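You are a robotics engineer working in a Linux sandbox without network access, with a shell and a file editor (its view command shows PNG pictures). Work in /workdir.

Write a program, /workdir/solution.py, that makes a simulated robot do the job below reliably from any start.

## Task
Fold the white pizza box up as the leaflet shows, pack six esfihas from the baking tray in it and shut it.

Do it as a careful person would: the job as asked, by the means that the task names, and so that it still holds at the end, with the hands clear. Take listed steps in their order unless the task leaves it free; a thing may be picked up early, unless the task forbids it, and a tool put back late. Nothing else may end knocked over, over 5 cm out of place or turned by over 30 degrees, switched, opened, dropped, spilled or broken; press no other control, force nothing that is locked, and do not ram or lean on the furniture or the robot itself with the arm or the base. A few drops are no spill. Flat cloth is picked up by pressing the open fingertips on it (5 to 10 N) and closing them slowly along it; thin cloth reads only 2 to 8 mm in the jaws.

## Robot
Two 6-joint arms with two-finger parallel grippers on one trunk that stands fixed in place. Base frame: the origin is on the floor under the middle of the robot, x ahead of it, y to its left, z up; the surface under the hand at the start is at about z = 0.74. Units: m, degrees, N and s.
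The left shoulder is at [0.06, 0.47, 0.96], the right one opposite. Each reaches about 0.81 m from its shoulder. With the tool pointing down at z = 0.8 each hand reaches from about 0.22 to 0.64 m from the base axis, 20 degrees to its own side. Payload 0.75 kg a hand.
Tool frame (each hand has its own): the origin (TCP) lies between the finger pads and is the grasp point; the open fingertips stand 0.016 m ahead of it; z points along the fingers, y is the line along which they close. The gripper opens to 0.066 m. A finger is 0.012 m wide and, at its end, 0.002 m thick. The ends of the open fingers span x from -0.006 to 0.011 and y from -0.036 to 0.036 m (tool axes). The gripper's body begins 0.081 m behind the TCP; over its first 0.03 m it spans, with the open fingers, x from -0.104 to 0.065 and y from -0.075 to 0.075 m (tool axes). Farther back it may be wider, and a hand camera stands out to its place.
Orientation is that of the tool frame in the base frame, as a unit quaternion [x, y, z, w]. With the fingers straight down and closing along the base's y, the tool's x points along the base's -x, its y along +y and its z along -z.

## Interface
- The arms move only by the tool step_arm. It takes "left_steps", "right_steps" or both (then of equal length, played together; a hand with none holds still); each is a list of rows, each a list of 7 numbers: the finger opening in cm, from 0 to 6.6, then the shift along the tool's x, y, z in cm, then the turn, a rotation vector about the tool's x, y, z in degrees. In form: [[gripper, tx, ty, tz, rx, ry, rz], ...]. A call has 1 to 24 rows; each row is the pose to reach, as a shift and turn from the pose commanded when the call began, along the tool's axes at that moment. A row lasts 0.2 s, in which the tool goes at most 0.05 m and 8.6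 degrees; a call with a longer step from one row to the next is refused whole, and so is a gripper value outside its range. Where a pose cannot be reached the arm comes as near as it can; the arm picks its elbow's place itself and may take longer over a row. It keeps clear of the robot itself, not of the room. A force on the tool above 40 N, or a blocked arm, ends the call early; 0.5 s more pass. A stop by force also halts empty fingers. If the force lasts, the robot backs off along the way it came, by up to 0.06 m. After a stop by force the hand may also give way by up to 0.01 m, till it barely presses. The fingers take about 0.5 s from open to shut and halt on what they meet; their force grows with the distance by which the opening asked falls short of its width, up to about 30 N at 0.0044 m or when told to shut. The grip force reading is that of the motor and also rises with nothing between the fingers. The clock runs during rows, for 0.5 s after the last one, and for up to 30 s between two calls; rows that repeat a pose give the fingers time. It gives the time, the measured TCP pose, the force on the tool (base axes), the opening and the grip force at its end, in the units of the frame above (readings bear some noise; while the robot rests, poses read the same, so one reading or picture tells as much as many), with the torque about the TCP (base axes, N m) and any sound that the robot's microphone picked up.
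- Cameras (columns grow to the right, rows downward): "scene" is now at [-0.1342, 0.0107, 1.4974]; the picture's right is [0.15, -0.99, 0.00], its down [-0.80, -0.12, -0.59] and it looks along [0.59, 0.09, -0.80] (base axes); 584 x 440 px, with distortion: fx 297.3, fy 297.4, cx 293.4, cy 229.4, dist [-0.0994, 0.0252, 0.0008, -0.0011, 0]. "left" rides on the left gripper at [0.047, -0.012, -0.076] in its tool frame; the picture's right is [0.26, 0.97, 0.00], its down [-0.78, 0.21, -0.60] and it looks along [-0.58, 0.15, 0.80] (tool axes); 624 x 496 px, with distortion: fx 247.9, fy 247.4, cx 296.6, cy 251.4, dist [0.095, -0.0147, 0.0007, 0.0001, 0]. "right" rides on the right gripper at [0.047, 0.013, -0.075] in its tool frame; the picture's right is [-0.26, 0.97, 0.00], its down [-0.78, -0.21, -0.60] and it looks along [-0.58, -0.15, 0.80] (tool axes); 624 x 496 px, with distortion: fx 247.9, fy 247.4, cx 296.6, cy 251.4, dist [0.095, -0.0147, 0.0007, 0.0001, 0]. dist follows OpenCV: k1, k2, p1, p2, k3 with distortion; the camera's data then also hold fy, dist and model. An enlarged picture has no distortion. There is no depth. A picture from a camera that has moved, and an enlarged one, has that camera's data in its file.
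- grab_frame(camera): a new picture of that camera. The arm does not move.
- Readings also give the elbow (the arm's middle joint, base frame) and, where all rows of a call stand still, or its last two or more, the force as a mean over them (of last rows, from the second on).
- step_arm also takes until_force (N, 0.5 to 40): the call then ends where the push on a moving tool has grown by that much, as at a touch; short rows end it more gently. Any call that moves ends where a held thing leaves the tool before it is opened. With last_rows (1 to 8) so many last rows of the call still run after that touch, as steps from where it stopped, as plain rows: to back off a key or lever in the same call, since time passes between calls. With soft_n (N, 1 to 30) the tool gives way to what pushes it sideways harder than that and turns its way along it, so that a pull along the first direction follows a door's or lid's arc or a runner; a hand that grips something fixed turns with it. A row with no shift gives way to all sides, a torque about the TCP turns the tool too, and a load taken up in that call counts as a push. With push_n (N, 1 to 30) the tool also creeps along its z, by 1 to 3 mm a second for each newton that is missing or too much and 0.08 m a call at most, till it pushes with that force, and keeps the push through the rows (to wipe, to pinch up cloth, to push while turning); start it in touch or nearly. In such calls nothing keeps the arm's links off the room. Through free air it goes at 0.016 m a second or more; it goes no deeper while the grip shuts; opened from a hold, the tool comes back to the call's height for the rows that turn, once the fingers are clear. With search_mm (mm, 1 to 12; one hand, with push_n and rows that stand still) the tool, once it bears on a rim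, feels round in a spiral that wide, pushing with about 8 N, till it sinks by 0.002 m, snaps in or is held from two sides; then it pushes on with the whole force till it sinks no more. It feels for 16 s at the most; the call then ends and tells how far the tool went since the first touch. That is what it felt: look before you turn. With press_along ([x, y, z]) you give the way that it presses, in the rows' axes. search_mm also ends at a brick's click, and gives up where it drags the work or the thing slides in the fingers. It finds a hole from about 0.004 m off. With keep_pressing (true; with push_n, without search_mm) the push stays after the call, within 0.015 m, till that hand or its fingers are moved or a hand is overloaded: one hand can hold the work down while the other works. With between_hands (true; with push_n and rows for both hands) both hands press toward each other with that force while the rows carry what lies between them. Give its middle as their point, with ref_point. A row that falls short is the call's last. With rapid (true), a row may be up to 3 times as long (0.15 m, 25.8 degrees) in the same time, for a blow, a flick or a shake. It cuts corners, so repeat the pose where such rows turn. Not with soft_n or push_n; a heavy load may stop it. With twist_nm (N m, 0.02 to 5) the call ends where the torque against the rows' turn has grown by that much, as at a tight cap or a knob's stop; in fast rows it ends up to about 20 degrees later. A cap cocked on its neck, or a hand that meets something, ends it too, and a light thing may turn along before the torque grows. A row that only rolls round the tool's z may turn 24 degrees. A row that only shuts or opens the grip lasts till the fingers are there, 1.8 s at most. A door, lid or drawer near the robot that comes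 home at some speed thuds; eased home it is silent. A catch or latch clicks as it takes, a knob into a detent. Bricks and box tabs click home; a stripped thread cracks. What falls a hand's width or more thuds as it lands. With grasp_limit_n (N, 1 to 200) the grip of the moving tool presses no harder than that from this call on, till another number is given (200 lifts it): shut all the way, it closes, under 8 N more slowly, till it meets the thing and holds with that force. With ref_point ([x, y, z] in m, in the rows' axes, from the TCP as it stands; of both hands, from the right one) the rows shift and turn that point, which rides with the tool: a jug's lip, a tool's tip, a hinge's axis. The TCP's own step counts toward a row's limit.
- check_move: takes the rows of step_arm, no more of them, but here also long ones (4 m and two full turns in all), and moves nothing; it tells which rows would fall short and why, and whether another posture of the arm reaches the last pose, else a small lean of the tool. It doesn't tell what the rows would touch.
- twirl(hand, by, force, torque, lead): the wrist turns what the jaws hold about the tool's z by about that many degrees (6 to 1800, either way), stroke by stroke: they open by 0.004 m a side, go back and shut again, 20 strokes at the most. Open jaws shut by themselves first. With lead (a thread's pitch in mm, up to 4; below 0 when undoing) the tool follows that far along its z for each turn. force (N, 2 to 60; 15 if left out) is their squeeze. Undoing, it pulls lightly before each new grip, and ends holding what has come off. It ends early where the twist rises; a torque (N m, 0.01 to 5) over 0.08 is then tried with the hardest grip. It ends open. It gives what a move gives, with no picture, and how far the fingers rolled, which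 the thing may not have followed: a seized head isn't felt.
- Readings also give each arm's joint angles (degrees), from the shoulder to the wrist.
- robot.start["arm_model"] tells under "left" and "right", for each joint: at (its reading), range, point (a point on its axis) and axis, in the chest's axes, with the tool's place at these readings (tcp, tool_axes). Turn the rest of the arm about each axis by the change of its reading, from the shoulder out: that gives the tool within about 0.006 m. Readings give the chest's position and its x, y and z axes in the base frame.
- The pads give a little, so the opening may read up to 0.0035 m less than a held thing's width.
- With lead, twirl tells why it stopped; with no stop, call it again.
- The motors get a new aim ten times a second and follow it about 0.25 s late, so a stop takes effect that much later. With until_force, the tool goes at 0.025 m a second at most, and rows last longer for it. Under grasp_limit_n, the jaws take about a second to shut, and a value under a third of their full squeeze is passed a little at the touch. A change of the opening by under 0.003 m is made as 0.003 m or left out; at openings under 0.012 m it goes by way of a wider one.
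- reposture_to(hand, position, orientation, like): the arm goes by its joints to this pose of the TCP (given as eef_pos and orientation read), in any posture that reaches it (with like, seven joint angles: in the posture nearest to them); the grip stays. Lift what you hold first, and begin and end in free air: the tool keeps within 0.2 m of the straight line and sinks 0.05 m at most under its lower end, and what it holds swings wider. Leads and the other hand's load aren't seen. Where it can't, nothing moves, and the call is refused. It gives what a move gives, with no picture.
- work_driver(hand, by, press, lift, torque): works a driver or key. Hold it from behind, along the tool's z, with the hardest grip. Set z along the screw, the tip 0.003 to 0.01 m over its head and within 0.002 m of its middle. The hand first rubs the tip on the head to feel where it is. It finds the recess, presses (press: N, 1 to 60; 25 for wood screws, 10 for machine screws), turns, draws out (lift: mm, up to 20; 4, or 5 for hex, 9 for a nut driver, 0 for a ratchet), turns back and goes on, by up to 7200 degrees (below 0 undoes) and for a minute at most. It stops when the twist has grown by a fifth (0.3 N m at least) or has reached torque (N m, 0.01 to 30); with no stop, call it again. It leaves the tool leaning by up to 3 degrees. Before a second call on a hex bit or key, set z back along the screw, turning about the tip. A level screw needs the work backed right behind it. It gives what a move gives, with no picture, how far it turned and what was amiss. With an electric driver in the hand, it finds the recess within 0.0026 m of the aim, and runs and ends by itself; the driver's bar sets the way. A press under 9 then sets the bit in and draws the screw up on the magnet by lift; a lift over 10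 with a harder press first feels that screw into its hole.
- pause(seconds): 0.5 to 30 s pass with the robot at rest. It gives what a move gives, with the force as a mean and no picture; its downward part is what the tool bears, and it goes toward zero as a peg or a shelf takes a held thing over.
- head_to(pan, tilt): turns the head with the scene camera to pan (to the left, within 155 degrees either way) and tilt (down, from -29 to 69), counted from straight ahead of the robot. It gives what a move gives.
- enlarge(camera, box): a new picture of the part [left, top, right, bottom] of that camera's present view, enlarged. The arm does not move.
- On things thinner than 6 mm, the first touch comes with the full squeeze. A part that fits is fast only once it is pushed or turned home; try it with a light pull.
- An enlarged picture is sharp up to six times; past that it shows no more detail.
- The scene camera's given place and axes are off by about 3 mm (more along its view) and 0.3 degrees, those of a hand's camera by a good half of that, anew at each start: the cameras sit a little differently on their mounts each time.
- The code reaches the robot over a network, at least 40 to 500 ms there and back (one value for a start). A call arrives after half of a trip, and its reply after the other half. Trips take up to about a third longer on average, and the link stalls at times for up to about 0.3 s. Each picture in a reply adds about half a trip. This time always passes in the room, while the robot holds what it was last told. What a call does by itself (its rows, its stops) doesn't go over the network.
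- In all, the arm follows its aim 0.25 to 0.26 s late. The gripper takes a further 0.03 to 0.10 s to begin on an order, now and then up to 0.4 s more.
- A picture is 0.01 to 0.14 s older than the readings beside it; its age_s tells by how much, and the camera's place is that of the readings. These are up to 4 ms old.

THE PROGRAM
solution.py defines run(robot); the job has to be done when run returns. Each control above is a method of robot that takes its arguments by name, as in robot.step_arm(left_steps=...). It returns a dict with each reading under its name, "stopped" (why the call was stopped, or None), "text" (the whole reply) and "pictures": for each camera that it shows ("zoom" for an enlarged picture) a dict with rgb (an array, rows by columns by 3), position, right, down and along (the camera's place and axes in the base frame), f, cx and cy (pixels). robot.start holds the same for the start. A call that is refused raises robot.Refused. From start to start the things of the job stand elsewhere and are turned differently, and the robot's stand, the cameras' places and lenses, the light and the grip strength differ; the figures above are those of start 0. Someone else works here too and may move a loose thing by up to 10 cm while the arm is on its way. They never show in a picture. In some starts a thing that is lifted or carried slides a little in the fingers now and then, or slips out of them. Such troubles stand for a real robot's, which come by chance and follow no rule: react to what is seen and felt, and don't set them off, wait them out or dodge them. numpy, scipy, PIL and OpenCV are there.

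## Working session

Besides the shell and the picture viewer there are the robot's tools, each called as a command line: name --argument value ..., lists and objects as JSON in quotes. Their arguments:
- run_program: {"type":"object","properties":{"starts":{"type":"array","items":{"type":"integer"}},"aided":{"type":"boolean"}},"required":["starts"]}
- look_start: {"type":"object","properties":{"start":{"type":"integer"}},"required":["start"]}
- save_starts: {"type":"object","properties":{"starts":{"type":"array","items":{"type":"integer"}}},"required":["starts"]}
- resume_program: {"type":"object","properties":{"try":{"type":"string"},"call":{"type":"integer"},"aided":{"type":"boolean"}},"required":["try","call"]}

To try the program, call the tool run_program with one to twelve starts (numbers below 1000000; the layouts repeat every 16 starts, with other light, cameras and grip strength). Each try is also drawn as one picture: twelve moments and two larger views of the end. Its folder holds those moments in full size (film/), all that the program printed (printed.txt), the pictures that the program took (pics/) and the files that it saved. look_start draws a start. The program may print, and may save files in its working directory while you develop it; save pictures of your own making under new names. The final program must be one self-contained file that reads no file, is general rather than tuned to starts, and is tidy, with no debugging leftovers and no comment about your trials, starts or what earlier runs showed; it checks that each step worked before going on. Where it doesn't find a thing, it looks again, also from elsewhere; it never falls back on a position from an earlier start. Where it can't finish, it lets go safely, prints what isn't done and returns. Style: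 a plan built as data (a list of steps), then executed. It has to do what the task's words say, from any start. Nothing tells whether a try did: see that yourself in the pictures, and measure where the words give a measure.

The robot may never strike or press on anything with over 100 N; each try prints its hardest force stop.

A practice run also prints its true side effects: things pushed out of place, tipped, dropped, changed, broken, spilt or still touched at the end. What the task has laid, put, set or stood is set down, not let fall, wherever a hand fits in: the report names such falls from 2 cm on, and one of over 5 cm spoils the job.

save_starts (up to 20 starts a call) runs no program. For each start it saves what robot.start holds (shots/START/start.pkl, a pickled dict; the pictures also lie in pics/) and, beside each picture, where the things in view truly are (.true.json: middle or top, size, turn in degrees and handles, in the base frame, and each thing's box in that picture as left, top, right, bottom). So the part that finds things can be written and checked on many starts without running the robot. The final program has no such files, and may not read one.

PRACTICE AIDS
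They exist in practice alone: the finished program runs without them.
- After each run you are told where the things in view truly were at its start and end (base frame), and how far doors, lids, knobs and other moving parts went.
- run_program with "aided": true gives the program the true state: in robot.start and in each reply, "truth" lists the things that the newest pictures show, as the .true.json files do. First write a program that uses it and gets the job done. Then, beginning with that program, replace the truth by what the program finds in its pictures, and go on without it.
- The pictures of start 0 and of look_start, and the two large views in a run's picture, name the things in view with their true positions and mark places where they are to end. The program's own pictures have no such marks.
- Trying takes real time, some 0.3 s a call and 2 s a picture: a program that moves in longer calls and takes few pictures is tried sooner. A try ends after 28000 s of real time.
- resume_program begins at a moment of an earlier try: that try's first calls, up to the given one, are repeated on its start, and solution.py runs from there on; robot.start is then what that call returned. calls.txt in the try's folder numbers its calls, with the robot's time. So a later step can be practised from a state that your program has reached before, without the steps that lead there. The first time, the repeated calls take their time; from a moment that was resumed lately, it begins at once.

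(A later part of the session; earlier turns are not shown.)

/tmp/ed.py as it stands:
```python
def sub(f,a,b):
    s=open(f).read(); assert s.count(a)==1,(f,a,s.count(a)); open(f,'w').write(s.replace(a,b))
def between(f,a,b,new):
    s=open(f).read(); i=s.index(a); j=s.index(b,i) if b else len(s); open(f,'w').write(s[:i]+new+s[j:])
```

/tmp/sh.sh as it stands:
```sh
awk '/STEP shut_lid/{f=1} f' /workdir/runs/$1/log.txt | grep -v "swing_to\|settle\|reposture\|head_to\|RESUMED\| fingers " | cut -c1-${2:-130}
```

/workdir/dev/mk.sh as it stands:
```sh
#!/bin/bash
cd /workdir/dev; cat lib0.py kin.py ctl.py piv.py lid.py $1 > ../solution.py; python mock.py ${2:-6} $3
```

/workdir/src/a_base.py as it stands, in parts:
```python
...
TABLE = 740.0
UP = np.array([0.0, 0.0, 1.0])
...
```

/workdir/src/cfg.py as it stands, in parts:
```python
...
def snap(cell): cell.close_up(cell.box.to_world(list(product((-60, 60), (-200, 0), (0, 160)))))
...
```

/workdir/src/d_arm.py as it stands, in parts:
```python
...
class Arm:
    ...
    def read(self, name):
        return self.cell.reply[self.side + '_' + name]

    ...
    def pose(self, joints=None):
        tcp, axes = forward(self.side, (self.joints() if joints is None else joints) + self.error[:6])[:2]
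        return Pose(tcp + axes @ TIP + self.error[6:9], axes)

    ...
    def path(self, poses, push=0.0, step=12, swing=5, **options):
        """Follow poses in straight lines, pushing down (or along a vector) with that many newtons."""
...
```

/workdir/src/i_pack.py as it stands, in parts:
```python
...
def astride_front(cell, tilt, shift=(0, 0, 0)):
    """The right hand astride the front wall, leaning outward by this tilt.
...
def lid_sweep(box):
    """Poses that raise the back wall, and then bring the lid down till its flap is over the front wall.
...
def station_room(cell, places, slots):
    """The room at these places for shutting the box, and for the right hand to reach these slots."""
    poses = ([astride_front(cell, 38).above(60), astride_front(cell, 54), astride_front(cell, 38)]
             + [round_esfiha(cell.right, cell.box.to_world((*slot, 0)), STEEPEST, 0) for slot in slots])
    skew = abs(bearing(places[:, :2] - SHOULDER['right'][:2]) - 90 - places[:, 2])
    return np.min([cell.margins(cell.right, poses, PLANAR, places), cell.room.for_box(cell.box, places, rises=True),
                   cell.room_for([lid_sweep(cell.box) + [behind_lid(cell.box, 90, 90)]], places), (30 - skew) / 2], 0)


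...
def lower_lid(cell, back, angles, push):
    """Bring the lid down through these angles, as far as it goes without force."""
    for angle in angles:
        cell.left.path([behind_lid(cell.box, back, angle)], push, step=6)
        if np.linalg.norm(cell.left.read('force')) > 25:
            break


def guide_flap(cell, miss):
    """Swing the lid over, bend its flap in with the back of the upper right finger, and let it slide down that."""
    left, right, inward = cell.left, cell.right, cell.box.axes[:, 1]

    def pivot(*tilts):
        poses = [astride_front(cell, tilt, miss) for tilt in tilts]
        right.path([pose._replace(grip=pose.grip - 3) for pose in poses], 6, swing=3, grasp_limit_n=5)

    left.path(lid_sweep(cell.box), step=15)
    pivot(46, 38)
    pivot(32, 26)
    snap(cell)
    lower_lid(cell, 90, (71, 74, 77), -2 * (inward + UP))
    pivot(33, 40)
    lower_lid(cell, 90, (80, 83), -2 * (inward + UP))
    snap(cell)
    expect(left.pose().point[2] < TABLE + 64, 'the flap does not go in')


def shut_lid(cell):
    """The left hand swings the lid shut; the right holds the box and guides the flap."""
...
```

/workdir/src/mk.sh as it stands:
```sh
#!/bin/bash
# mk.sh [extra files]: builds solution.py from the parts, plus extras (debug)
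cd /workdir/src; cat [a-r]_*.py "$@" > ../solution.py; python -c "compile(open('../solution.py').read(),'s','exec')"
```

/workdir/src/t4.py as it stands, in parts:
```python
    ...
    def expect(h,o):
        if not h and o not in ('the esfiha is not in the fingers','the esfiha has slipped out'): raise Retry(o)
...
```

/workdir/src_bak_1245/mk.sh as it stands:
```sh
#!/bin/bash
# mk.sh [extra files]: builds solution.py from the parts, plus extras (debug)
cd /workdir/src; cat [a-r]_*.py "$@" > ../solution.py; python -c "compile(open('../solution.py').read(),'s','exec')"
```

```bash
cd /workdir/src; cat a_base.py d_arm.py
```

```text
"""Fold a flat pizza box, pack six esfihas in it and shut it.

Lengths are in millimetres and angles in degrees, except where they go to or
come from the robot. The box frame has its origin on the table under the middle
of the base, u across the box (away from the robot) and v toward the lid.

Creases spring back by about two fifths, so each is bent well past its place.
A model of the blank is matched to the camera's pictures before and after every
move, and a step of the plan is repeated until the pictures show it done.
"""
import re
from collections import namedtuple
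from contextlib import suppress
from copy import copy
from itertools import product

import cv2
import numpy as np
from scipy import ndimage
from scipy.optimize import least_squares
from scipy.spatial import cKDTree
from scipy.spatial.transform import Rotation

TABLE = 740.0
UP = np.array([0.0, 0.0, 1.0])


class Retry(Exception):
    """A move was broken off; look again and go on from what is seen."""


class Misplaced(Exception):
    """The box has to stand at another place for the next move."""


def expect(holds, otherwise):
    if not holds:
        raise Retry(otherwise)


# ---------------------------------------------------------------- geometry

def unit(v):
    v = np.asarray(v, float)
    return v / (np.linalg.norm(v, axis=-1, keepdims=True) + 1e-12)


def cs(angle):
    """Cosine and sine."""
    return np.array([np.cos(np.radians(angle)), np.sin(np.radians(angle))])


def turn(vector):
    """Rotation matrix of a rotation vector."""
    return Rotation.from_rotvec(vector, degrees=True).as_matrix()


def turn_of(matrix):
    return Rotation.from_matrix(matrix).as_rotvec(degrees=True)


def about(axis, angle):
    """Rotation(s) about the y (1) or z (2) axis."""
    c, s = cs(np.asarray(angle, float))
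    i, j = (axis + 1) % 3, (axis + 2) % 3
    R = np.zeros(np.shape(c) + (3, 3))
    R[..., axis, axis] = 1
    R[..., i, i], R[..., i, j], R[..., j, i], R[..., j, j] = c, -s, s, c
    return R


def frame(along, closing):
    """Tool orientation from the way the fingers point and the line they close on."""
    z = unit(along)
    y = unit(closing - z * np.dot(closing, z))
    return np.column_stack([np.cross(y, z), y, z])


def steps(start, end, size):
    """Values from just after start up to end, no more than size apart."""
    return np.linspace(start, end, int(abs(end - start) / size) + 2)[1:]


# ---------------------------------------------------------------- the arms

SHOULDER = {'left': np.array([60.0, 470, 960]), 'right': np.array([60.0, -470, 960])}
SIGNS = {'left': np.array([-1.0, 1, 1, -1, 1, -1]), 'right': np.ones(6)}
UPPER_ARM, FOREARM, HAND = np.array([59.55, 0, 300]), 300.0, 199.7
LOWEST, HIGHEST = np.array([-175, -104, 22, -175, -105, -175]), np.array([175, 63, 165, 175, 120, 175])
STIFFNESS = np.array([43.0, 230, 220, 70, 35, 10])  # N m / rad
LIKELY_ERROR = np.array([2, 1.5, 1.5, 3, 3, 3, 8, 8, 4, 2, 2, 2, 0.3, 0.3, 0.3])
PARKED = np.array([-15.0, -40, 125, 0, 45, 0])
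TIP, CAMERA, OPEN = np.array([3, 0, 13.5]), np.array([47.0, 0, -76]), 66.0
SIGHT = about(1, -14)[:, 2]  # from the camera, through the part of its picture that the fingers leave free
HULL = np.array([(x, side * y, z) for side in (1, -1) for x, y, z in (
    (0, 36, 13), (0, 75, -81), (0, 75, -111), (-104, 30, -90), (65, 22, -76), (28, 28, -200), (-28, 28, -200))]) - TIP
# Wrist postures: bent down, bent up, or with the whole arm in one upright plane.
BENT, FLIPPED, PLANAR = 1, -1, 0


class Pose(namedtuple('Pose', 'point axes grip', defaults=[None])):
    """The point between the fingertips, the tool's axes and the opening."""

    def above(self, height):
        return self._replace(point=self.point + height * UP)


def forward(side, joints):
    """TCP and tool axes, and a point and the axis of each joint."""
    angles = np.moveaxis(joints * SIGNS[side], -1, 0)
    R, point, pivots, hinges = np.eye(3), SHOULDER[side], [], []
    links = {1: UPPER_ARM, 2: UP * FOREARM, 5: UP * HAND}
    for k, axis in enumerate((2, 1, 1, 2, 1, 2)):
        R = R @ about(axis, angles[k])
        pivots.append(point)
        hinges.append(R[..., axis] * SIGNS[side][k])
        point = point + R @ links.get(k, np.zeros(3))
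    return point, R, np.stack(np.broadcast_arrays(*pivots), -2), np.stack(hinges, -2)


def bearing(v):
    return np.degrees(np.arctan2(v[..., 1], v[..., 0]))


def arccos(x):
    return np.degrees(np.arccos(np.clip(x, -1, 1)))


def inverse(side, tcp, axes, posture):
    """Joint angles for a tool pose; out of reach, those of the stretched arm."""
    wrist = tcp - axes[..., 2] * HAND - SHOULDER[side]
    waist, reach, upper = bearing(wrist), np.linalg.norm(wrist, axis=-1), np.linalg.norm(UPPER_ARM)
    slope, crook = arccos(wrist[..., 2] / reach), arccos(UPPER_ARM[2] / upper)
    shoulder = slope - crook - arccos((upper ** 2 + reach ** 2 - FOREARM ** 2) / (2 * upper * reach))
    fore = slope + arccos((FOREARM ** 2 + reach ** 2 - upper ** 2) / (2 * FOREARM * reach))
    M = about(1, -fore) @ about(2, -waist) @ axes
    if posture == PLANAR:
        hand = 0 * waist, bearing(M[..., [2, 0], 2]), bearing(M[..., 1, [1, 0]])
    else:
        hand = (bearing(posture * M[..., 2]), posture * arccos(M[..., 2, 2]),
                bearing(posture * M[..., 2, :] * [-1, 1, 1]))
    return np.stack([waist, shoulder, fore - shoulder, *hand], -1) * SIGNS[side]


def sag_and_friction(side, joints):
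    """How far each joint sags under the arm's weight, and how far it trails a move."""
    _, R, pivots, hinges = forward(side, joints)
    shoulder, elbow, wrist = pivots[[0, 2, 3]]
    load = np.zeros(6)
    for centre, mass, last in ((0.35 * shoulder + 0.65 * elbow, 0.8, 1), ((elbow + wrist) / 2, 0.95, 2),
                               (wrist + 90 * R[:, 2], 0.75, 5)):
        load += mass * 9.81e-3 * (np.cross(centre - pivots, -UP) * hinges).sum(1) * (np.arange(6) <= last)
    return (load * [0, 0.155, 0.145, 0.5, 0.8, 0],
            [0.33, 0.1, 0.43, 0.12, 0.13, 0.3] + abs(load) * [0, 0.08, 0, 0, 0.07, 0])


def stack(poses):
    return np.array([p.point for p in poses]), np.array([p.axes for p in poses])


def hull_of(points, axes):
    return points[..., None, :] + HULL @ np.swapaxes(axes, -1, -2)


class Arm:
    """One arm, commanded in true poses: it allows for its measured errors, sag, friction and softness."""

    def __init__(self, cell, side):
        self.cell, self.side = cell, side
        self.error = np.zeros(15)  # joint offsets, shoulder shift, camera shift and turn
        self.measured, self.posture, self.drift = False, BENT, np.zeros(6)
        self.sent, self.grip, self.goal = self.joints(), self.width, self.pose()

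    def read(self, name):
        return self.cell.reply[self.side + '_' + name]

    @property
    def width(self):
        return 1000 * self.read('gripper_width')

    def joints(self):
        """The joint readings, made finer by the pose reading."""
        rough = np.delete(self.read('joint angles'), 2)
        fine = inverse(self.side, 1000 * np.array(self.read('eef_pos')),
                       Rotation.from_quat(self.read('orientation')).as_matrix(), BENT if rough[4] >= 0 else FLIPPED)
        return fine if abs(fine - rough).max() < 0.5 else rough

    def pose(self, joints=None):
        tcp, axes = forward(self.side, (self.joints() if joints is None else joints) + self.error[:6])[:2]
        return Pose(tcp + axes @ TIP + self.error[6:9], axes)

    def solve(self, points, axes, posture):
        points = points - self.error[6:9]
        if posture == PLANAR:
            aimed = about(2, bearing(points - SHOULDER[self.side])) @ about(1, arccos(axes[..., 2, 2]))
            axes = aimed @ about(2, bearing((np.swapaxes(aimed, -1, -2) @ axes)[..., 1, [1, 0]]))
        return inverse(self.side, points - axes @ TIP, axes, posture) - self.error[:6]

    def azimuth(self, point):
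        return bearing(point - self.error[6:9] - SHOULDER[self.side])

    def margin(self, points, axes, posture):
        """The least room along a path: degrees to the joints' limits, millimetres to things around."""
        joints = np.unwrap(self.solve(points, axes, posture), period=360, axis=-2)
        room = np.minimum(joints - LOWEST, HIGHEST - joints).min(-1)
        if posture != PLANAR:
            room = np.minimum(room, abs(joints[..., 4]) - 12)
        return np.minimum(room, self.clearance(points, axes)).min(-1)

    def clearance(self, points, axes):
        """The hand's room from the robot's own platform and shoulder, and from the things around."""
        hull = hull_of(points, axes)
        x, y, z = np.moveaxis(hull - self.error[6:9] - SHOULDER[self.side], -1, 0)
        robot = np.minimum(np.maximum(x - 128, z + 65), np.hypot(x, y) - 115)
        return np.minimum(robot, self.cell.room.for_hand(hull)).min(-1)

    def resync(self):
        """After a stop the command is the pose that the arm had then; it has sagged from there since."""
        self.sent = self.joints() - 0.8 * sag_and_friction(self.side, self.joints())[0]

    def send(self, aims, grips, **options):
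        """Play joint aims and openings as rows."""
        rows, joints, grip = [], self.sent, self.grip
        for aim, opening in zip(aims, grips):
            (p0, R0), (p1, R1) = forward(self.side, joints)[:2], forward(self.side, aim)[:2]
            count = int(max(np.linalg.norm(p1 - p0) / 44, np.linalg.norm(turn_of(R0.T @ R1)) / 8)) + 1
            rows += [[joints + (aim - joints) * k / count, grip + (opening - grip) * k / count]
                     for k in range(1, count + 1)]
            joints, grip = aim, opening
        # The gripper makes no change under 3 mm, so small ones are gathered.
        grip, last, way = self.grip, 0, 0
        for index, row in enumerate(rows):
            if abs(row[1] - grip) > 3.05:
                grip, last, way = row[1], index, np.sign(row[1] - grip)
            row[1] = grip
        if (grips[-1] - grip) * way > 0:
            for row in rows[last:]:
                row[1] = grips[-1]
        while rows:
            p0, R0 = forward(self.side, self.sent)[:2]
            played = []
            for joints, grip in rows[:24]:
                p, R = forward(self.side, joints)[:2]
                played.append(np.r_[np.clip(grip, 0, OPEN) / 10, (p - p0) @ R0 / 10, turn_of(R0.T @ R)].tolist())
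            reply = self.cell.call('step_arm', **{self.side + '_steps': played}, **options)
            stop = reply['stopped'] or ('out of reach' if 'out of reach' in reply['text'] else '')
            count = int(re.search(r'row (\d+)', stop + ' row 24').group(1))
            self.sent, self.grip = rows[:count][-1]
            rows = rows[count:] or rows[-1:] * bool(stop)
            if stop:
                for arm in (self.cell.left, self.cell.right) if reply['stopped'] else [self]:
                    arm.resync()
                if 'left the tool' in stop:
                    return self.send(*zip(*rows), **options)
                self.goal = self.pose()
                raise Retry(stop)

    def path(self, poses, push=0.0, step=12, swing=5, **options):
        """Follow poses in straight lines, pushing down (or along a vector) with that many newtons."""
        force = -UP * push if np.isscalar(push) else push
        point, axes, grip = self.goal.point, self.goal.axes, self.grip
        targets, grips = [], [grip]
        for pose in poses:
            spin, opening = turn_of(axes.T @ pose.axes), grip if pose.grip is None else pose.grip
            count = int(max(np.linalg.norm(pose.point - point) / step, np.linalg.norm(spin) / swing, 1e-3) + 0.999)
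            for t in np.arange(1, count + 1) / count:
                targets.append(self.solve(point + (pose.point - point) * t, axes @ turn(spin * t), self.posture))
                grips.append(grip + (opening - grip) * t)
            point, axes, grip = pose.point, pose.axes, opening
        before, aims = self.joints(), []
        if abs(np.diff([before] + targets, axis=0)).max() > 60 or min(q[2] for q in targets) < 14:
            raise Retry('out of reach')
        for target in targets:
            sag, friction = sag_and_friction(self.side, target)
            tcp, R, pivots, hinges = forward(self.side, target)
            give = np.degrees(np.cross(tcp + R @ TIP - pivots, force) * hinges).sum(1) / 1000 / STIFFNESS
            self.drift = np.clip(self.drift + 2 * np.clip((target - before) / 0.08, -1, 1), -1, 1)
            if not aims:
                aims.append(before - sag + 0.8 * friction * self.drift + give)
            aims.append(target - sag + friction * self.drift + give)
            before = target
        self.goal = Pose(point, axes)
        self.send(aims, grips, **options)

    def move(self, point, push=0.0, **options):
        self.path([Pose(point, self.goal.axes)], push, **options)

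    def press_on(self, poses, push, **options):
        """Follow poses with a firm push, eased where the force comes near a stop; returns the push that is left."""
        for first in range(0, len(poses), 3):
            push -= np.clip(np.linalg.norm(self.read('force')) - 25, 0, push / 2)
            self.path(poses[first:first + 3], push, **options)
        return push

    def bear(self, push):
        """Press from where the hand stands, with no joint about to slip either way."""
        self.goal, self.drift = self.pose(), np.zeros(6)
        self.path([self.goal], push)

    def fingers(self, opening, **options):
        self.send([self.sent], [opening], **options)

    def settle(self):
        """Take up what is left between the hand and its goal."""
        for _ in range(3):
            if np.linalg.norm(self.pose().point - self.goal.point) < 1:
                return
            target = self.solve(self.goal.point, self.goal.axes, self.posture)
            miss, (sag, friction) = target - self.joints(), sag_and_friction(self.side, target)
            way = np.sign(miss) * (abs(miss) > 0.05)
            aim = np.where(way * self.drift > 0.9, self.sent + miss, target - sag + friction * way)
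            self.drift = np.where(way == 0, self.drift, way)
            self.send([np.where(way == 0, self.sent, aim)], [self.grip])

    def touch(self, pose, push):
        """Come down on a surface; returns how much higher it lies than the pose."""
        self.path([pose.above(8)])
        self.settle()
        self.move(pose.point - 4 * UP, push, step=4)
        higher = self.pose().point[2] - pose.point[2] - 1
        self.goal = Pose(pose.point + higher * UP, pose.axes)
        return higher

    def raised(self, joints, height):
        """These joints with the shoulder swung back until the hand is above that height."""
        tries = joints - np.outer(np.arange(0, 60, 1.5), [0, 1, 0, 0, 0, 0])
        lowest = hull_of(*self.pose(tries)[:2])[..., 2].min(-1)
        return tries[np.minimum(lowest, TABLE + height).argmax()]

    def swing_to(self, joints, grip=None):
        """Go by the joints through free air, as near as the arm can come."""
        self.goal, self.drift = self.pose(joints), np.zeros(6)
        if abs(joints - self.joints()).max() > 1.5 or grip is not None and abs(grip - self.grip) > 3:
            try:
                self.send([joints - sag_and_friction(self.side, joints)[0]], [self.grip if grip is None else grip],
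                          grasp_limit_n=200)
            except Retry as stop:
                if str(stop) != 'out of reach':
                    raise

    def reposture(self, start, end, depth=0):
        aim = end - sag_and_friction(self.side, end)[0]
        tcp, axes = forward(self.side, aim)[:2]
        try:
            reply = self.cell.call('reposture_to', hand=self.side, position=(tcp / 1000).tolist(),
                                   orientation=Rotation.from_matrix(axes).as_quat().tolist(),
                                   like=np.insert(aim, 2, 0).tolist())
        except Retry:
            if depth > 2:
                raise
            self.reposture(start, (start + end) / 2, depth + 1)
            return self.reposture((start + end) / 2, end, depth + 1)
        self.sent = aim
        if reply['stopped']:
            self.resync()
            raise Retry(reply['stopped'])

    def travel(self, target, grip=None):
        """Open the fingers, rise clear of everything, cross over and come down on these joint angles."""
        if self.grip < OPEN - 4:
            self.fingers(OPEN)
        ceiling = self.cell.ceiling()
        for height in ceiling + np.array([40, 110, 190, 270]):
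            start, end = self.raised(self.joints(), height), self.raised(target, height)
            points, axes = self.pose(np.linspace(start, end, 16))[:2]
            if hull_of(points, axes)[..., 2].min() > TABLE + ceiling + 15 and self.clearance(points, axes).min() > 0:
                break
        self.swing_to(start)
        self.reposture(start, end)
        self.swing_to(target, grip)

    def go(self, pose, posture):
        self.posture = posture
        self.travel(self.solve(pose.point, pose.axes, posture), pose.grip)

    def park(self):
        if abs(self.joints() - PARKED).max() > 5:
            self.travel(PARKED, OPEN)

    def let_go(self):
        """Open the fingers till nothing presses on them, and draw them out."""
        self.goal = self.pose()
        if self.goal.point[2] < TABLE + 80:
            for opening in steps(min(self.width, OPEN - 1), OPEN, 16):
                self.fingers(opening)
                if self.read('gripper_force') < 1:
                    break
            self.move(self.goal.point + 10 * UP - 45 * self.goal.axes[:, 2], grasp_limit_n=200)

    def view(self):
        joints, picture = self.joints(), self.cell.robot.grab_frame(camera=self.side)['pictures'][self.side]
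        view = View(picture, self.cell.room, 1.5, lambda *stated: self.camera(joints, stated, self.error))
        view.joints = joints
        return view

    def camera(self, joints, stated, error):
        """Where a camera that is stated to be there truly is, if the arm has these errors."""
        (p0, R0), (p1, R1) = (forward(self.side, joints + k * error[:6])[:2] for k in (0, 1))
        return (p1 + error[6:9] + R1 @ ((stated[0] - p0) @ R0 + error[9:12]),
                R1 @ turn(error[12:]) @ R0.T @ stated[1])

    def viewpoints(self, target, distance, tilts):
        """Poses and postures that have the target in sight."""
        lowest = TABLE + self.cell.ceiling()
        for azimuth, tilt, posture in product(range(0, 360, 30), tilts, (BENT, FLIPPED)):
            axes = about(2, azimuth) @ about(1, 180 - tilt)
            point = target + axes @ (TIP - CAMERA - distance * SIGHT)
            if (point[2] > lowest and self.clearance(point, axes) > 20
                    and self.margin(point[None], axes[None], posture) > 3):
                yield Pose(point, axes, OPEN), posture

    def fit(self, views, touched=None):
        """Fit the arm's errors to aligned pictures and to its joints on touching the card; returns the worst miss."""
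        def misses(error):
            cameras = [self.camera(view.joints, view.stated, error) for view in views]
            return np.array([view.firmness @ np.r_[eye - view.eye, turn_of(axes @ view.axes.T)]
                             for view, (eye, axes) in zip(views, cameras)])

        def residuals(error):
            self.error = error
            height = 0 if touched is None else self.pose(touched).point[2] - TABLE - CARD - 1
            return np.r_[misses(error).ravel(), error / LIKELY_ERROR, height / 0.5]

        self.error = least_squares(residuals, self.error, x_scale=LIKELY_ERROR, ftol=1e-4).x
        return np.linalg.norm(misses(self.error), axis=1).max()
```

```bash
cd /workdir/src; cat b_model.py f_cell.py h_move.py
```

```text
# ---------------------------------------------------------------- the blank

CARD = 3.0
SIDE_U, WALL_V, EAR_V, WING_U, FLAP_V = 101.5, 106.5, 103.0, 97.5, 350.5
SIDE, FRONT, TOP, INNER, BACK, WING = 41.8, 42.8, 7.3, 38.9, 43.5, 34.0

Panel = namedtuple('Panel', 'parent hinge out outlines')


def mirrored(half):
    return half + [(-u, v) for u, v in reversed(half)]


def blank_panels():
    """The flat blank: each panel's parent, hinge point, outward direction and convex outlines."""
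    tab = [(39, -195.5), (40, -198.5), (71, -198.5), (72, -195.5)]
    panels = {
        'base': Panel(None, (0, 0), (0, 1), [mirrored([(SIDE_U, -WALL_V), (SIDE_U, WALL_V)])]),
        'front wall': Panel('base', (0, -WALL_V), (0, -1), [mirrored([(101.3, -149.3), (101.3, -WALL_V)])]),
        'wall top': Panel('front wall', (0, -149.3), (0, -1), [mirrored([(98, -156.6), (98.5, -149.3)])]),
        'inner wall': Panel('wall top', (0, -156.6), (0, -1),
                            [mirrored([(95.5, -195.5), (98, -156.6)]), tab, [(-u, v) for u, v in tab]]),
        'back wall': Panel('base', (0, WALL_V), (0, 1), [mirrored([(100.5, WALL_V), (100.5, 150)])]),
        'lid': Panel('back wall', (0, 150), (0, 1), [mirrored([(WING_U, 150), (WING_U, FLAP_V)])]),
        'flap': Panel('lid', (0, FLAP_V), (0, 1), [mirrored([(92.5, FLAP_V), (80.5, 385)])]),
    }
    for name, s in (('near', -1), ('far', 1)):
        for part, parent, hinge, out, outline in (
                ('side', 'base', (SIDE_U, 0), (1, 0),
                 [(SIDE_U, -EAR_V), (143.3, -EAR_V), (143.3, EAR_V), (SIDE_U, EAR_V)]),
                ('front ear', name + ' side', (122.5, -EAR_V), (0, -1),
                 [(103.5, -EAR_V), (103.5, -157.7), (131.5, -157.7), (141.5, -137), (141.5, -EAR_V)]),
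                ('back ear', name + ' side', (122.5, EAR_V), (0, 1),
                 [(103.5, EAR_V), (141.5, EAR_V), (141.5, 133), (131.5, 152.8), (103.5, 152.8)]),
                ('wing', 'lid', (WING_U, 250), (1, 0),
                 [(WING_U, 155.5), (104, 157.5), (113, 166), (123, 178), (131.5, 192.5), (131.5, 330),
                  (WING_U, 344)])):
            panels[name + ' ' + part] = Panel(parent, (s * hinge[0], hinge[1]), (s * out[0], out[1]),
                                              [[(s * u, v) for u, v in outline]])
    return panels


PANELS = blank_panels()
NAMES = list(PANELS)


def lineage(name):
    return [name] + lineage(PANELS[name].parent) if name else []


# CARRIES[k, i]: the crease of panel k swings panel i.
CARRIES = np.array([[k in lineage(i) for i in NAMES] for k in NAMES])
LONG = 'back wall', 'lid'  # the creases that swing the whole lid
# How far each crease may have moved between two looks without being worked.
GIVE, FIXED = np.where(np.isin(NAMES, LONG), 1.0, 3.0), np.full(len(NAMES), 0.01)


BROWN, WHITE, DARK = range(3)  # the table and cut edges are brown


class Slabs:
    """The panels as convex slabs in the flat blank, with sample points along their edges."""

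    def __init__(self):
        planes, white, self.owner, samples = [], [], [], []
        for index, name in enumerate(NAMES):
            creases = [p for n, p in PANELS.items() if p.parent and name in (n, p.parent)]
            for outline in PANELS[name].outlines:
                corners = np.array([(u, v, CARD / 2) for u, v in outline], float)
                faces = [(0, 0, 1, CARD), (0, 0, -1, 0)]
                plain = [True, True]
                for a, b in zip(corners, np.roll(corners, -1, 0)):
                    along = unit(b - a)
                    out = np.cross(along, UP)
                    out *= np.sign(out @ (a - corners.mean(0)))
                    crease = any(abs(np.dot(a[:2] - p.hinge, p.out)) + abs(np.dot(b[:2] - p.hinge, p.out)) < 0.1
                                 for p in creases)
                    faces.append((*out, out @ a + crease))
                    plain.append(crease)
                    length = np.linalg.norm(b - a)
                    count = int(round(length / 6))
                    samples += [(*(a + along * length * (i + 0.5) / count + out * crease + UP * z), *along, index)
                                for i in range(count) for z in (-CARD / 2, CARD / 2)]
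                planes.append(faces + faces[:1] * (9 - len(faces)))
                white.append(plain + plain[:1] * (9 - len(plain)))
                self.owner.append(index)
        self.planes, self.white, samples = np.array(planes, float), np.array(white), np.array(samples)
        self.points, self.tangents, self.panel = samples[:, :3], samples[:, 3:6], samples[:, 6].astype(int)


SLABS = Slabs()


class Box:
    """Where the box stands (x, y, yaw) and how far each crease is bent."""

    def __init__(self, place, angles=None):
        self.place = np.array(place, float)
        self.angles = np.zeros(len(NAMES)) if angles is None else np.array(angles, float)

    def __getitem__(self, name):
        """A crease's angle, or the sum of several."""
        return self.angles[NAMES.index(name)] if isinstance(name, str) else sum(self[part] for part in name)

    def copy(self):
        return Box(self.place, self.angles)

    def bent(self, angles):
        """A copy with these creases at other angles."""
        return Box(self.place, [angles.get(name, angle) for name, angle in zip(NAMES, self.angles)])

    def is_like(self, other):
        return (abs(self.place - other.place) < (7, 7, 3)).all() and abs(self.angles - other.angles).max() < 12

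    @property
    def origin(self):
        return np.array([self.place[0], self.place[1], TABLE])

    @property
    def axes(self):
        return about(2, self.place[2])

    def to_world(self, points):
        return self.origin + np.asarray(points, float) @ self.axes.T

    def to_box(self, points):
        return (points - self.origin) @ self.axes

    def frames(self):
        """Each panel's rotation and shift from the flat blank, and its crease's axis and point."""
        R, t, axes, pivots = [self.axes], [self.origin], [UP], [self.origin]
        for name, angle in zip(NAMES[1:], self.angles[1:]):
            panel = PANELS[name]
            k = NAMES.index(panel.parent)
            axis, hinge = np.array([panel.out[1], -panel.out[0], 0.0]), np.array([*panel.hinge, CARD / 2])
            axes.append(R[k] @ axis)
            pivots.append(R[k] @ hinge + t[k])
            R.append(R[k] @ turn(axis * angle))
            t.append(pivots[-1] - R[-1] @ hinge)
        return np.array(R), np.array(t), np.array(axes), np.array(pivots)

    def rim(self, names=NAMES):
        """Points along the edges of these panels."""
        R, t = self.frames()[:2]
        chosen = np.isin(SLABS.panel, [NAMES.index(n) for n in names])
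        panel = SLABS.panel[chosen]
        return np.einsum('nij,nj->ni', R[panel], SLABS.points[chosen]) + t[panel]

    def shows(self, eye, rays, frames=None):
        """What these rays from the eye first meet: a white face, a face turned down and dark, or neither."""
        R, t = (a[SLABS.owner] for a in (frames or self.frames())[:2])
        normals = np.einsum('sij,spj->spi', R, SLABS.planes[..., :3])
        gap = SLABS.planes[..., 3] + np.einsum('spi,si->sp', normals, t - eye)
        slope = normals.astype(np.float32) @ rays.T.astype(np.float32) + np.float32(1e-9)
        depth = gap.astype(np.float32)[..., None] / slope
        entering = np.where(slope < 0, depth, np.float32(0))
        first = entering.max(1)
        first[(first >= np.where(slope > 0, depth, np.float32(1e9)).min(1)) | (first <= 0)] = np.inf
        slab, ray = first.argmin(0), np.arange(len(rays))
        plane = entering[slab, :, ray].argmax(1)
        face = np.isfinite(first[slab, ray]) & SLABS.white[slab, plane]
        return np.where(face, np.where(normals[slab, plane, 2] > -0.22, WHITE, DARK), BROWN)


# ---------------------------------------------------------------- looking and making room

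PLACES = np.array(list(product(range(250, 521, 10), range(-40, 641, 20), range(-50, 51, 5))), float)


class Cell:
    """The robot's arms, and what is known of the room and the box."""

    def __init__(self, robot):
        self.robot, self.reply, self.clicks, self.locked = robot, robot.start, 0, False
        self.room, self.box, self.scene = Room(), None, None
        self.packed, self.outside, self.vacated = [], [], []  # esfihas in the box and elsewhere, spots on the tray
        self.focus, self.outcomes = None, []  # the crease being worked, and the angles that this may leave
        self.left, self.right = Arm(self, 'left'), Arm(self, 'right')

    def call(self, control, **arguments):
        try:
            self.reply = getattr(self.robot, control)(**arguments)
        except self.robot.Refused as refusal:
            raise Retry(str(refusal))
        self.clicks += len(re.findall(r'\bclick\b', self.reply['text']))
        return self.reply

    def ceiling(self):
        """The height above which a hand is clear of the box."""
        return max(90, self.extent()[:, 2].max() - TABLE + 15) if self.box else 90

    def overview(self):
        """A picture of the whole table, with both arms out of the way."""
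        self.right.park()
        self.left.park()
        self.call('head_to', pan=15, tilt=50)
        self.scene = View(self.robot.grab_frame(camera='scene')['pictures']['scene'], self.room)
        return self.scene

    def close_up(self, points):
        """An enlarged picture of these points and what lies round them, from where the head took its overview."""
        pixels = self.scene.project(points)
        part = np.clip([pixels.min(0) - 10, pixels.max(0) + 10], 0, self.scene.light.shape[::-1]).astype(int)
        return View(self.robot.enlarge(camera='scene', box=part.ravel().tolist())['pictures']['zoom'], self.room)

    def guesses(self):
        """The shapes that the box may have now."""
        return [self.box.bent(outcome) for outcome in self.outcomes + [{}]] if self.box else []

    def extent(self):
        return np.vstack([box.rim() for box in self.guesses()])

    def esfihas_outside(self, view):
        return [e for e in find_esfihas(view, (450, -120), 330) if abs(self.box.to_box(e)[:2]).max() > 110]

    def survey(self):
        """Find the box, the tray and the free part of the table from above."""
        view = self.overview()
        guesses = [Box((400, 220, 0), box.angles) for box in self.guesses()] or [Box((400, 220, 0))]
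        fit = max((Fit([view], box).searched(260, 45, 12).refined(FIXED, (5, 3, 2)) for box in guesses), key=Fit.merit)
        expect(fit.agreement() > 0.45, 'the box is not seen')
        self.box = Fit([self.close_up(fit.box.rim())], fit.box).refined(FIXED, (12, 8, 5, 3, 2)).box
        esfihas = self.esfihas_outside(view)
        if len(esfihas) > 3:
            self.room.survey(view, self.box, esfihas)

    def measure(self, arm, count):
        """Measure an arm's errors from pictures of the box, taken in postures as unlike as can be."""
        choices = [choice for spot in product((-90, 90), (-120, 120, 320), [0])
                   for choice in arm.viewpoints(self.box.to_world(spot), 230, (-25, 0, 20, 40))]
        expect(len(choices) >= count, 'the hand cannot get a view of the box')
        joints = np.array([arm.solve(pose.point, pose.axes, posture) for pose, posture in choices])
        joints *= [3, 3, 2, 0.6, 1, 0.6]
        nearest, views = -np.linalg.norm(joints - np.median(joints, 0), axis=1), []
        arm.error[:] = 0
        for index in range(count + 3):
            pick = nearest.argmax()
            distance = np.linalg.norm(joints - joints[pick], axis=1)
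            nearest = np.minimum(nearest, distance) if index else distance
            arm.go(*choices[pick])
            view = arm.view()
            if align_camera(view, self.box):
                views.append(view)
                expect(arm.fit(views) < 8, 'the box has moved')
            if len(views) == count:
                return views
        raise Retry('the box is not seen')

    def start(self):
        """Find the box, and measure the left arm by pictures of it and a touch on it."""
        self.survey()
        arm, views = self.left, self.measure(self.left, 8)
        spots = [Pose(self.box.to_world((u, v, CARD)), about(2, azimuth) @ about(1, 180), 40)
                 for u, v, azimuth in product((0, -60, 60), (0, 60), (0, -45))]
        spot = max(spots, key=lambda pose: min(12, arm.margin(*stack([pose]), BENT)))
        arm.go(spot.above(40), BENT)
        arm.touch(spot, 2)
        arm.fit(views, touched=arm.joints())
        arm.path([spot.above(40)])
        arm.measured = True

    def peer(self, arm, target, sight, distance):
        """A picture from the viewpoint that looks at the target most nearly along this line of sight."""
        def cost(choice):
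            pose, posture = choice
            line = unit(target - pose.point - pose.axes @ (CAMERA - TIP))
            travel = abs(arm.solve(pose.point, pose.axes, posture) - arm.joints()).max()
            return travel / 10 + arccos(line @ sight) + arccos(line @ pose.axes @ SIGHT) / 2

        inward = unit((SHOULDER[arm.side] - target) * [1, 1, 0])
        choices = [choice for inset in (0, 60, 120)
                   for choice in arm.viewpoints(target + inset * inward, distance, (-25, -5, 15, 35))]
        expect(choices, 'the hand cannot get a view')
        arm.go(*min(choices, key=cost))
        return arm.view()

    def look(self):
        """Match the box anew to pictures from the head and the left hand, two if a crease has been worked."""
        spot, out = (self.focus.spot * [1, 1, 0], self.focus.out) if self.focus else (0 * UP, np.array([0.0, -1, 0]))
        self.right.park()
        for attempt in range(3):
            views = [self.peer(self.left, self.box.to_world(spot + 10 * UP), -cs(slant) @ [UP, self.box.axes @ out],
                               self.ceiling() + 140 + 40 * attempt)
                     for slant in ((25, -35) if self.outcomes or attempt else (0,))]
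            box = locate([self.close_up(self.extent())] + views, self.box, self.outcomes)
            if box:
                self.box, self.focus, self.outcomes = box, None, []
                return
            if attempt:
                self.survey()
        raise Retry('the box is not seen')

    def take_stock(self):
        """Match the box anew, and see from above which esfihas lie in it and which do not."""
        self.look()
        self.outside = self.esfihas_outside(self.overview())
        close = self.close_up(self.box.to_world(list(product((-120, 120), (-120, 220), (0, 45)))))
        fit = Fit([close], self.box).refined(FIXED, (12, 8, 5, 3))
        expect(fit.agreement() > 0.45, 'the box is not seen')
        seen = [fit.box.to_box(e)[:2] for e in find_esfihas(fit.views[0], fit.box.origin, 140)]
        self.packed = [e for e in seen if abs(e).max() < 100]

    def check_lid(self):
        """Match the box anew from above, where all of a raised lid is in sight."""
        self.overview()
        box = locate([self.close_up(self.extent())], self.box, self.outcomes)
        if box:
            self.box, self.outcomes = box, []
        else:
            self.look()

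    def confirm(self, arm):
        """Whether the head and this hand, from where it is, see the box as it was; they make its place finer."""
        box = locate([self.close_up(self.extent()), arm.view()], self.box, [])
        if box and box.is_like(self.box):
            self.box = Box(box.place, self.box.angles)
            return True
        return False

    def approach(self, crease, hover, posture, outcomes):
        """Bring the left hand over its work, and make sure from there that the box is still as it was."""
        self.left.go(hover(), posture)
        if not self.confirm(self.left):
            before, self.focus = self.box, crease
            self.look()
            expect(self.box.is_like(before), 'the box has moved')
            self.left.go(hover(), posture)
        self.focus, self.outcomes = crease if outcomes else None, outcomes

    def margins(self, arm, poses, posture, places):
        """The room that the arm would have for these poses with the box at each of these places."""
        points, axes = stack(poses)
        spin = about(2, places[:, 2] - self.box.place[2])
        points = (points - self.box.origin) @ np.swapaxes(spin, 1, 2) + TABLE * UP
        return arm.margin(points + np.c_[places[:, :2], 0 * places[:, 0]][:, None], spin[:, None] @ axes, posture)

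    def room_for(self, paths, places):
        """The left arm's room at each of these places for the best of these paths, in its better posture."""
        return np.max([self.margins(self.left, path, p, places) for path in paths for p in (BENT, FLIPPED)], 0)

    def here(self):
        return self.box.place[None]

    def free_places(self):
        return PLACES[self.room.for_box(self.box, PLACES) > 0]

    def require(self, room_at):
        """Raise Misplaced if a move has too little room here, by this function of places, and the box can be moved."""
        here = room_at(self.here())[0]
        if here < 1:
            places = self.free_places()
            there = room_at(places)
            shift = there.max() > here + 4 and plan_move(self, places, there)
            if shift:
                raise Misplaced(*shift)
            expect(here > -10, 'the box cannot be moved')

    def choose(self, options, poses):
        """The option and posture that leave the left arm most room for its poses."""
        pairs = list(product(options, (BENT, FLIPPED)))
        rooms = [self.margins(self.left, poses(option), posture, self.here())[0] for option, posture in pairs]
        return pairs[np.argmax(np.minimum(rooms, 12) - 0.2 * np.arange(len(pairs)))]

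    def begin(self, options, poses, outcomes, movable=True, rises=False):
        """Choose among creases for a move with these poses, and bring the hand to the first pose."""
        if movable:
            self.require(lambda places: np.minimum(self.room_for(map(poses, options), places),
                                                   self.room.for_box(self.box, places, rises) + 25 * (not rises)))
        crease, posture = self.choose(options, poses)
        self.approach(crease, lambda: poses(crease)[0], posture, outcomes)
        return crease
# ---------------------------------------------------------------- moving the box

EARS = [name for name in NAMES if name.endswith('ear')]
EFFORT = np.array([1, 1, 3]) / 100  # of a change of place


def grip_on(crease):
    """The poses that take the box by this flap; the last one pinches it."""
    angle = crease.cell.box[crease.name]
    if angle >= 60:
        return [crease.astride(angle, 70, 32), crease.astride(angle, 17, 32), crease.astride(angle, 17)]
    way, depth = crease.fork(crease.edge(), -42, 26)
    return way + [crease.astride(48, length_of(crease.name) - depth - 4)]


def handles(cell):
    """The flaps by which the box may be moved, with the poses for that and what using each costs."""
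    box = cell.box
    for side in ('far side', 'near side'):
        for crease in creases(cell, side, (0, 60, -60)) * bool(box[side] > RAISED):
            yield crease, grip_on(crease), [], 0 if box[side] >= 60 else 3
    for ear in EARS:
        for crease in ear_creases(cell, ear) * bool(box[PANELS[ear].parent] < 8):
            if box[ear] > RAISED:
                yield crease, grip_on(crease), [], 2
            else:
                yield (crease, [crease.at(64, 8, -42, 28, OUTSIDE), crease.astride(48, 24)],
                       [crease.at(60, 0, -7, OPEN, OUTSIDE), crease.at(-14, 3, 34, 58, INSIDE)], 4)


def plan_move(cell, places, room):
    """The handle, posture and place that give most room for the next move, or get nearest to such a place."""
    arm, start = cell.left, cell.box.place
    good = places[room >= min(5, room.max() - 1)]
    short, short_now = (cKDTree(good * EFFORT).query(p * EFFORT)[0] for p in (places, start))
    depth = cKDTree(places[room < 1] * EFFORT).query(places * EFFORT)[0] if (room < 1).any() else 0
    worth = (0.5 * np.clip(room, 0, 12) + 8 * np.minimum(depth, 0.3) - 10 * short
             - abs(places - start) @ EFFORT - 0.03 * abs(places[:, 2]))
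    now = min(0, cell.room.for_box(cell.box, cell.here())[0]) - 5
    ways = [start + share * (places - start) for share in (0.25, 0.5, 0.75, 1)]
    clear = np.all([cell.room.for_box(cell.box, way) > now for way in ways[:3]], 0)
    clear &= (abs(places - start) @ EFFORT > 0.12) & (short < short_now - 0.05)
    best = (-np.inf, None)
    for (crease, poses, prying, cost), posture in product(handles(cell), (BENT, FLIPPED)):
        reach = 2 + min(cell.room_for([prying or poses], cell.here())[0],
                        cell.margins(arm, poses, posture, cell.here())[0])
        if reach > -8:
            carried = np.min([cell.margins(arm, poses[-2:], posture, way) for way in ways]
                             + [cell.margins(arm, poses, posture, places) + 2], 0)
            scores = np.where(clear & (carried > -5), worth - cost + 2 * np.minimum(carried, min(0, reach)), -np.inf)
            best = max(best, (scores.max(), (crease, posture, places[scores.argmax()])), key=lambda pair: pair[0])
    return best[1]


def move_box(cell, crease, posture, place):
    """Drag the box to a place by a side or an ear; an ear that still lies flat is only raised."""
    if cell.box[crease.name] <= RAISED:
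        return lift_ear(cell, crease.name, movable=False)
    cell.approach(crease, lambda: grip_on(crease)[0], posture, [])
    arm, way, start, carried = cell.left, grip_on(crease), cell.box, []
    arm.path(way[1:2])
    arm.path(way[2:], step=6)
    arm.fingers(0)
    for share in np.linspace(0, 1, 8):
        cell.box = Box(start.place + share * (place - start.place), start.angles)
        carried.append(grip_on(crease)[-1])
    arm.path([pose.above(3) for pose in carried] + carried[-1:], step=20)
    arm.path(grip_on(crease)[-2::-1], step=15)
```

```bash
cd /workdir; ls runs | tail -8; bash /tmp/sh.sh 118_start1 170 | head -70
```

```text
116_start14
116_start15
116_start5
116_start6
116_start9
117_start1
118_start1
119_start0
STEP shut_lid call 2 real 1
 confirm right True 8 pic 3 t 1692 place 341 225 -10 d 1.3 2.1 -0.6  
   9 hold_front r @ 2 -109 45 e 2 1 2 F -2 -3 2 g 24.9 0N  box 340 223 -10  
   13 hold_front r @ 0 -104 42 e 1 -2 -1 F -3 -10 2 g 24.9 1N  box 342 234 -10  
   14 hold_front r @ -0 -102 31 e -0 -0 0 F -3 -8 8 g 25.8 3N  box 342 234 -10  
miss [-0.1  1.7 -1.5]
   15 bear r @ 0 -103 30 e 0 -0 -0 F -1 1 6 g 26.0 4N  box 342 235 -10  
   16 guide_flap l @ 3 282 142 e 2 263 60 F 4 4 -4 g 50.0 0N l=8 box 342 234 -10  
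   17 guide_flap l @ 0 73 117 e 0 54 34 F 1 0 4 g 50.0 0N l=27 bw=91 box 343 234 -10  
   18 guide_flap l @ -1 20 82 e -1 2 -1 F -1 2 3 g 50.0 0N l=69 box 343 234 -10  
   19 pivot r @ -0 -103 33 e -0 -2 -2 F -3 -6 8 g 17.5 4N f=67 l=68 box 343 232 -11  
   20 pivot r @ -2 -102 33 e -2 -2 -3 F 1 2 1 g 14.4 3N f=88 l=66 box 343 231 -11  ['stopped in row 7 (right hand): the held thing left the tool; the commanded pose is no
   21 pivot r @ -2 -102 33 e -1 -2 -3 F -2 -3 8 g 14.4 4N  box 343 231 -11  
   23 lower_lid l @ -0 21 85 e 2 4 6 F -7 14 20 g 50.9 3N f=94 box 344 230 -11  
   24 lower_lid l @ -0 21 84 e 3 7 9 F -5 17 24 g 50.7 2N f=96 box 345 228 -11  
   25 pivot r @ -2 -101 25 e 2 -7 -9 F 4 9 -2 g 21.1 8N f=81 l=69 box 345 224 -11  
   26 lower_lid l @ -1 21 82 e 4 7 17 F -2 2 3 g 50.2 0N  box 346 223 -11  ['stopped in row 3 (left hand): the force on the tool passed its limit at 43 N (the readings ar
again: stopped in row 3 (left hand): the force on the tool passed its limit at 43 N (the readings are from after the stop); the commanded pose is now the measured one
   27 shut_lid l @ 1 31 98 e 1 0 1 F -0 -1 -4 g 50.0 0N f=56 l=61 box 346 223 -11  
   28 shut_lid r @ 1 -112 40 e 2 1 1 F 4 10 -4 g 28.3 0N  box 345 221 -12  
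   29 shut_lid r @ 4 -223 66 e 2 -0 2 F 4 7 -4 g 28.3 0N bw=87 fbe=89 box 345 221 -12  
   30 shut_lid l @ -9 173 119 e -0 1 1 F -4 -2 2 g 50.0 0N l=38 bw=49 box 345 221 -12  
 LID 39 pic 6 t 1750 place 344 222 -12 d -1.5 1.4 -0.6 bw=51 l=36 f=55 BAD l 36/38 bw 51/49
STEP shut_lid call 39 real 81
 confirm right True 45 pic 8 t 1762 place 348 223 -12 d 2.5 2.6 -0.6  BAD l 36/38
   46 hold_front r @ 3 -108 46 e 2 1 2 F -4 -5 3 g 25.8 0N  box 345 221 -12  
   50 hold_front r @ 2 -104 42 e 1 -1 -1 F -2 -10 3 g 26.0 1N  box 348 233 -12  
   51 hold_front r @ -1 -103 30 e -0 -0 -0 F -4 -10 8 g 26.0 4N  box 349 233 -12  
miss [-0.4  1.5 -2.4]
   52 bear r @ -1 -102 30 e -0 0 0 F -0 2 4 g 26.2 5N  box 349 233 -12  
   53 guide_flap l @ 1 34 78 e -1 13 -5 F 6 1 -2 g 50.0 0N l=69 bw=91 box 348 231 -12  
   54 guide_flap l @ -1 23 82 e -2 2 -0 F 0 2 -4 g 50.0 0N  box 348 231 -12  
   55 pivot r @ -1 -102 31 e -0 -2 -2 F -2 -8 9 g 18.6 3N f=64 l=67 box 348 230 -12  
   56 pivot r @ -1 -102 32 e -0 -2 -3 F -2 -1 0 g 16.1 3N f=73 l=66 box 348 230 -12  ['stopped in row 4 (right hand): the held thing left the tool; the commanded pose is 
   57 pivot r @ -1 -102 29 e -1 -3 -6 F -5 -8 6 g 14.8 4N f=82 l=68 box 348 228 -13  
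   59 lower_lid l @ 0 23 86 e 1 4 7 F -8 15 21 g 50.7 3N f=88 l=66 box 349 227 -13  
   60 pivot r @ -2 -101 26 e 0 -6 -7 F 4 10 0 g 20.5 8N f=79 l=69 box 350 225 -13  
   61 lower_lid l @ 1 21 82 e 3 9 16 F -1 1 2 g 50.0 1N  box 350 224 -13  ['stopped in row 4 (left hand): the force on the tool passed its limit at 41 N (the readings are
again: stopped in row 4 (left hand): the force on the tool passed its limit at 41 N (the readings are from after the stop); the commanded pose is now the measured one
   62 shut_lid l @ 3 32 98 e 2 1 1 F 1 -1 -5 g 50.0 1N f=56 l=61 box 350 224 -13  
   63 shut_lid r @ 3 -112 41 e 3 1 -0 F 4 10 -5 g 27.9 0N  box 350 222 -14  
   64 shut_lid r @ 5 -222 66 e 2 1 0 F 3 6 -4 g 27.9 0N bw=87 fbe=89 box 350 222 -14  
   65 shut_lid l @ -7 172 120 e 0 1 1 F -5 -2 2 g 50.0 0N l=39 bw=49 box 350 222 -14  
 LID 74 pic 11 t 1812 place 348 222 -14 d -2.5 0.7 -0.1 bw=52 l=36 f=55 BAD l 36/39 bw 52/49
False
```

```bash
cd /workdir/src; python - <<'E'
exec(open('/tmp/ed.py').read())
f='i_pack.py'
s=open(f).read()
s=s.replace("astride_front(cell, 54","astride_front(cell, 56")
open(f,'w').write(s)
between(f,"    left.path(lid_sweep(cell.box), step=15)","    expect(left.pose().point[2] < TABLE + 64","""    left.path(lid_sweep(cell.box), step=15)
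    lower_lid(cell, 90, (71, 73), 0)
    snap(cell)
    pivot(48, 40)
    lower_lid(cell, 90, (71.5,), 0)
    pivot(32, 24)
    snap(cell)
    lower_lid(cell, 90, (74, 77), -2 * (inward + UP))
    pivot(30, 35)
    lower_lid(cell, 90, (80, 83), -2 * (inward + UP))
    snap(cell)
""")
sub(f,"for pose in poses], 6, swing=3","for pose in poses], 3, swing=3")
E
cat /tmp/ed.py; sed -n '/^def guide_flap/,/^def shut_lid/p' i_pack.py; ./mk.sh z_debug.py
```

```text
def sub(f,a,b):
    s=open(f).read(); assert s.count(a)==1,(f,a,s.count(a)); open(f,'w').write(s.replace(a,b))
def between(f,a,b,new):
    s=open(f).read(); i=s.index(a); j=s.index(b,i) if b else len(s); open(f,'w').write(s[:i]+new+s[j:])
def guide_flap(cell, miss):
    """Swing the lid over, bend its flap in with the back of the upper right finger, and let it slide down that."""
    left, right, inward = cell.left, cell.right, cell.box.axes[:, 1]

    def pivot(*tilts):
        poses = [astride_front(cell, tilt, miss) for tilt in tilts]
        right.path([pose._replace(grip=pose.grip - 3) for pose in poses], 3, swing=3, grasp_limit_n=5)

    left.path(lid_sweep(cell.box), step=15)
    lower_lid(cell, 90, (71, 73), 0)
    snap(cell)
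    pivot(48, 40)
    lower_lid(cell, 90, (71.5,), 0)
    pivot(32, 24)
    snap(cell)
    lower_lid(cell, 90, (74, 77), -2 * (inward + UP))
    pivot(30, 35)
    lower_lid(cell, 90, (80, 83), -2 * (inward + UP))
    snap(cell)
    expect(left.pose().point[2] < TABLE + 64, 'the flap does not go in')


def shut_lid(cell):
```

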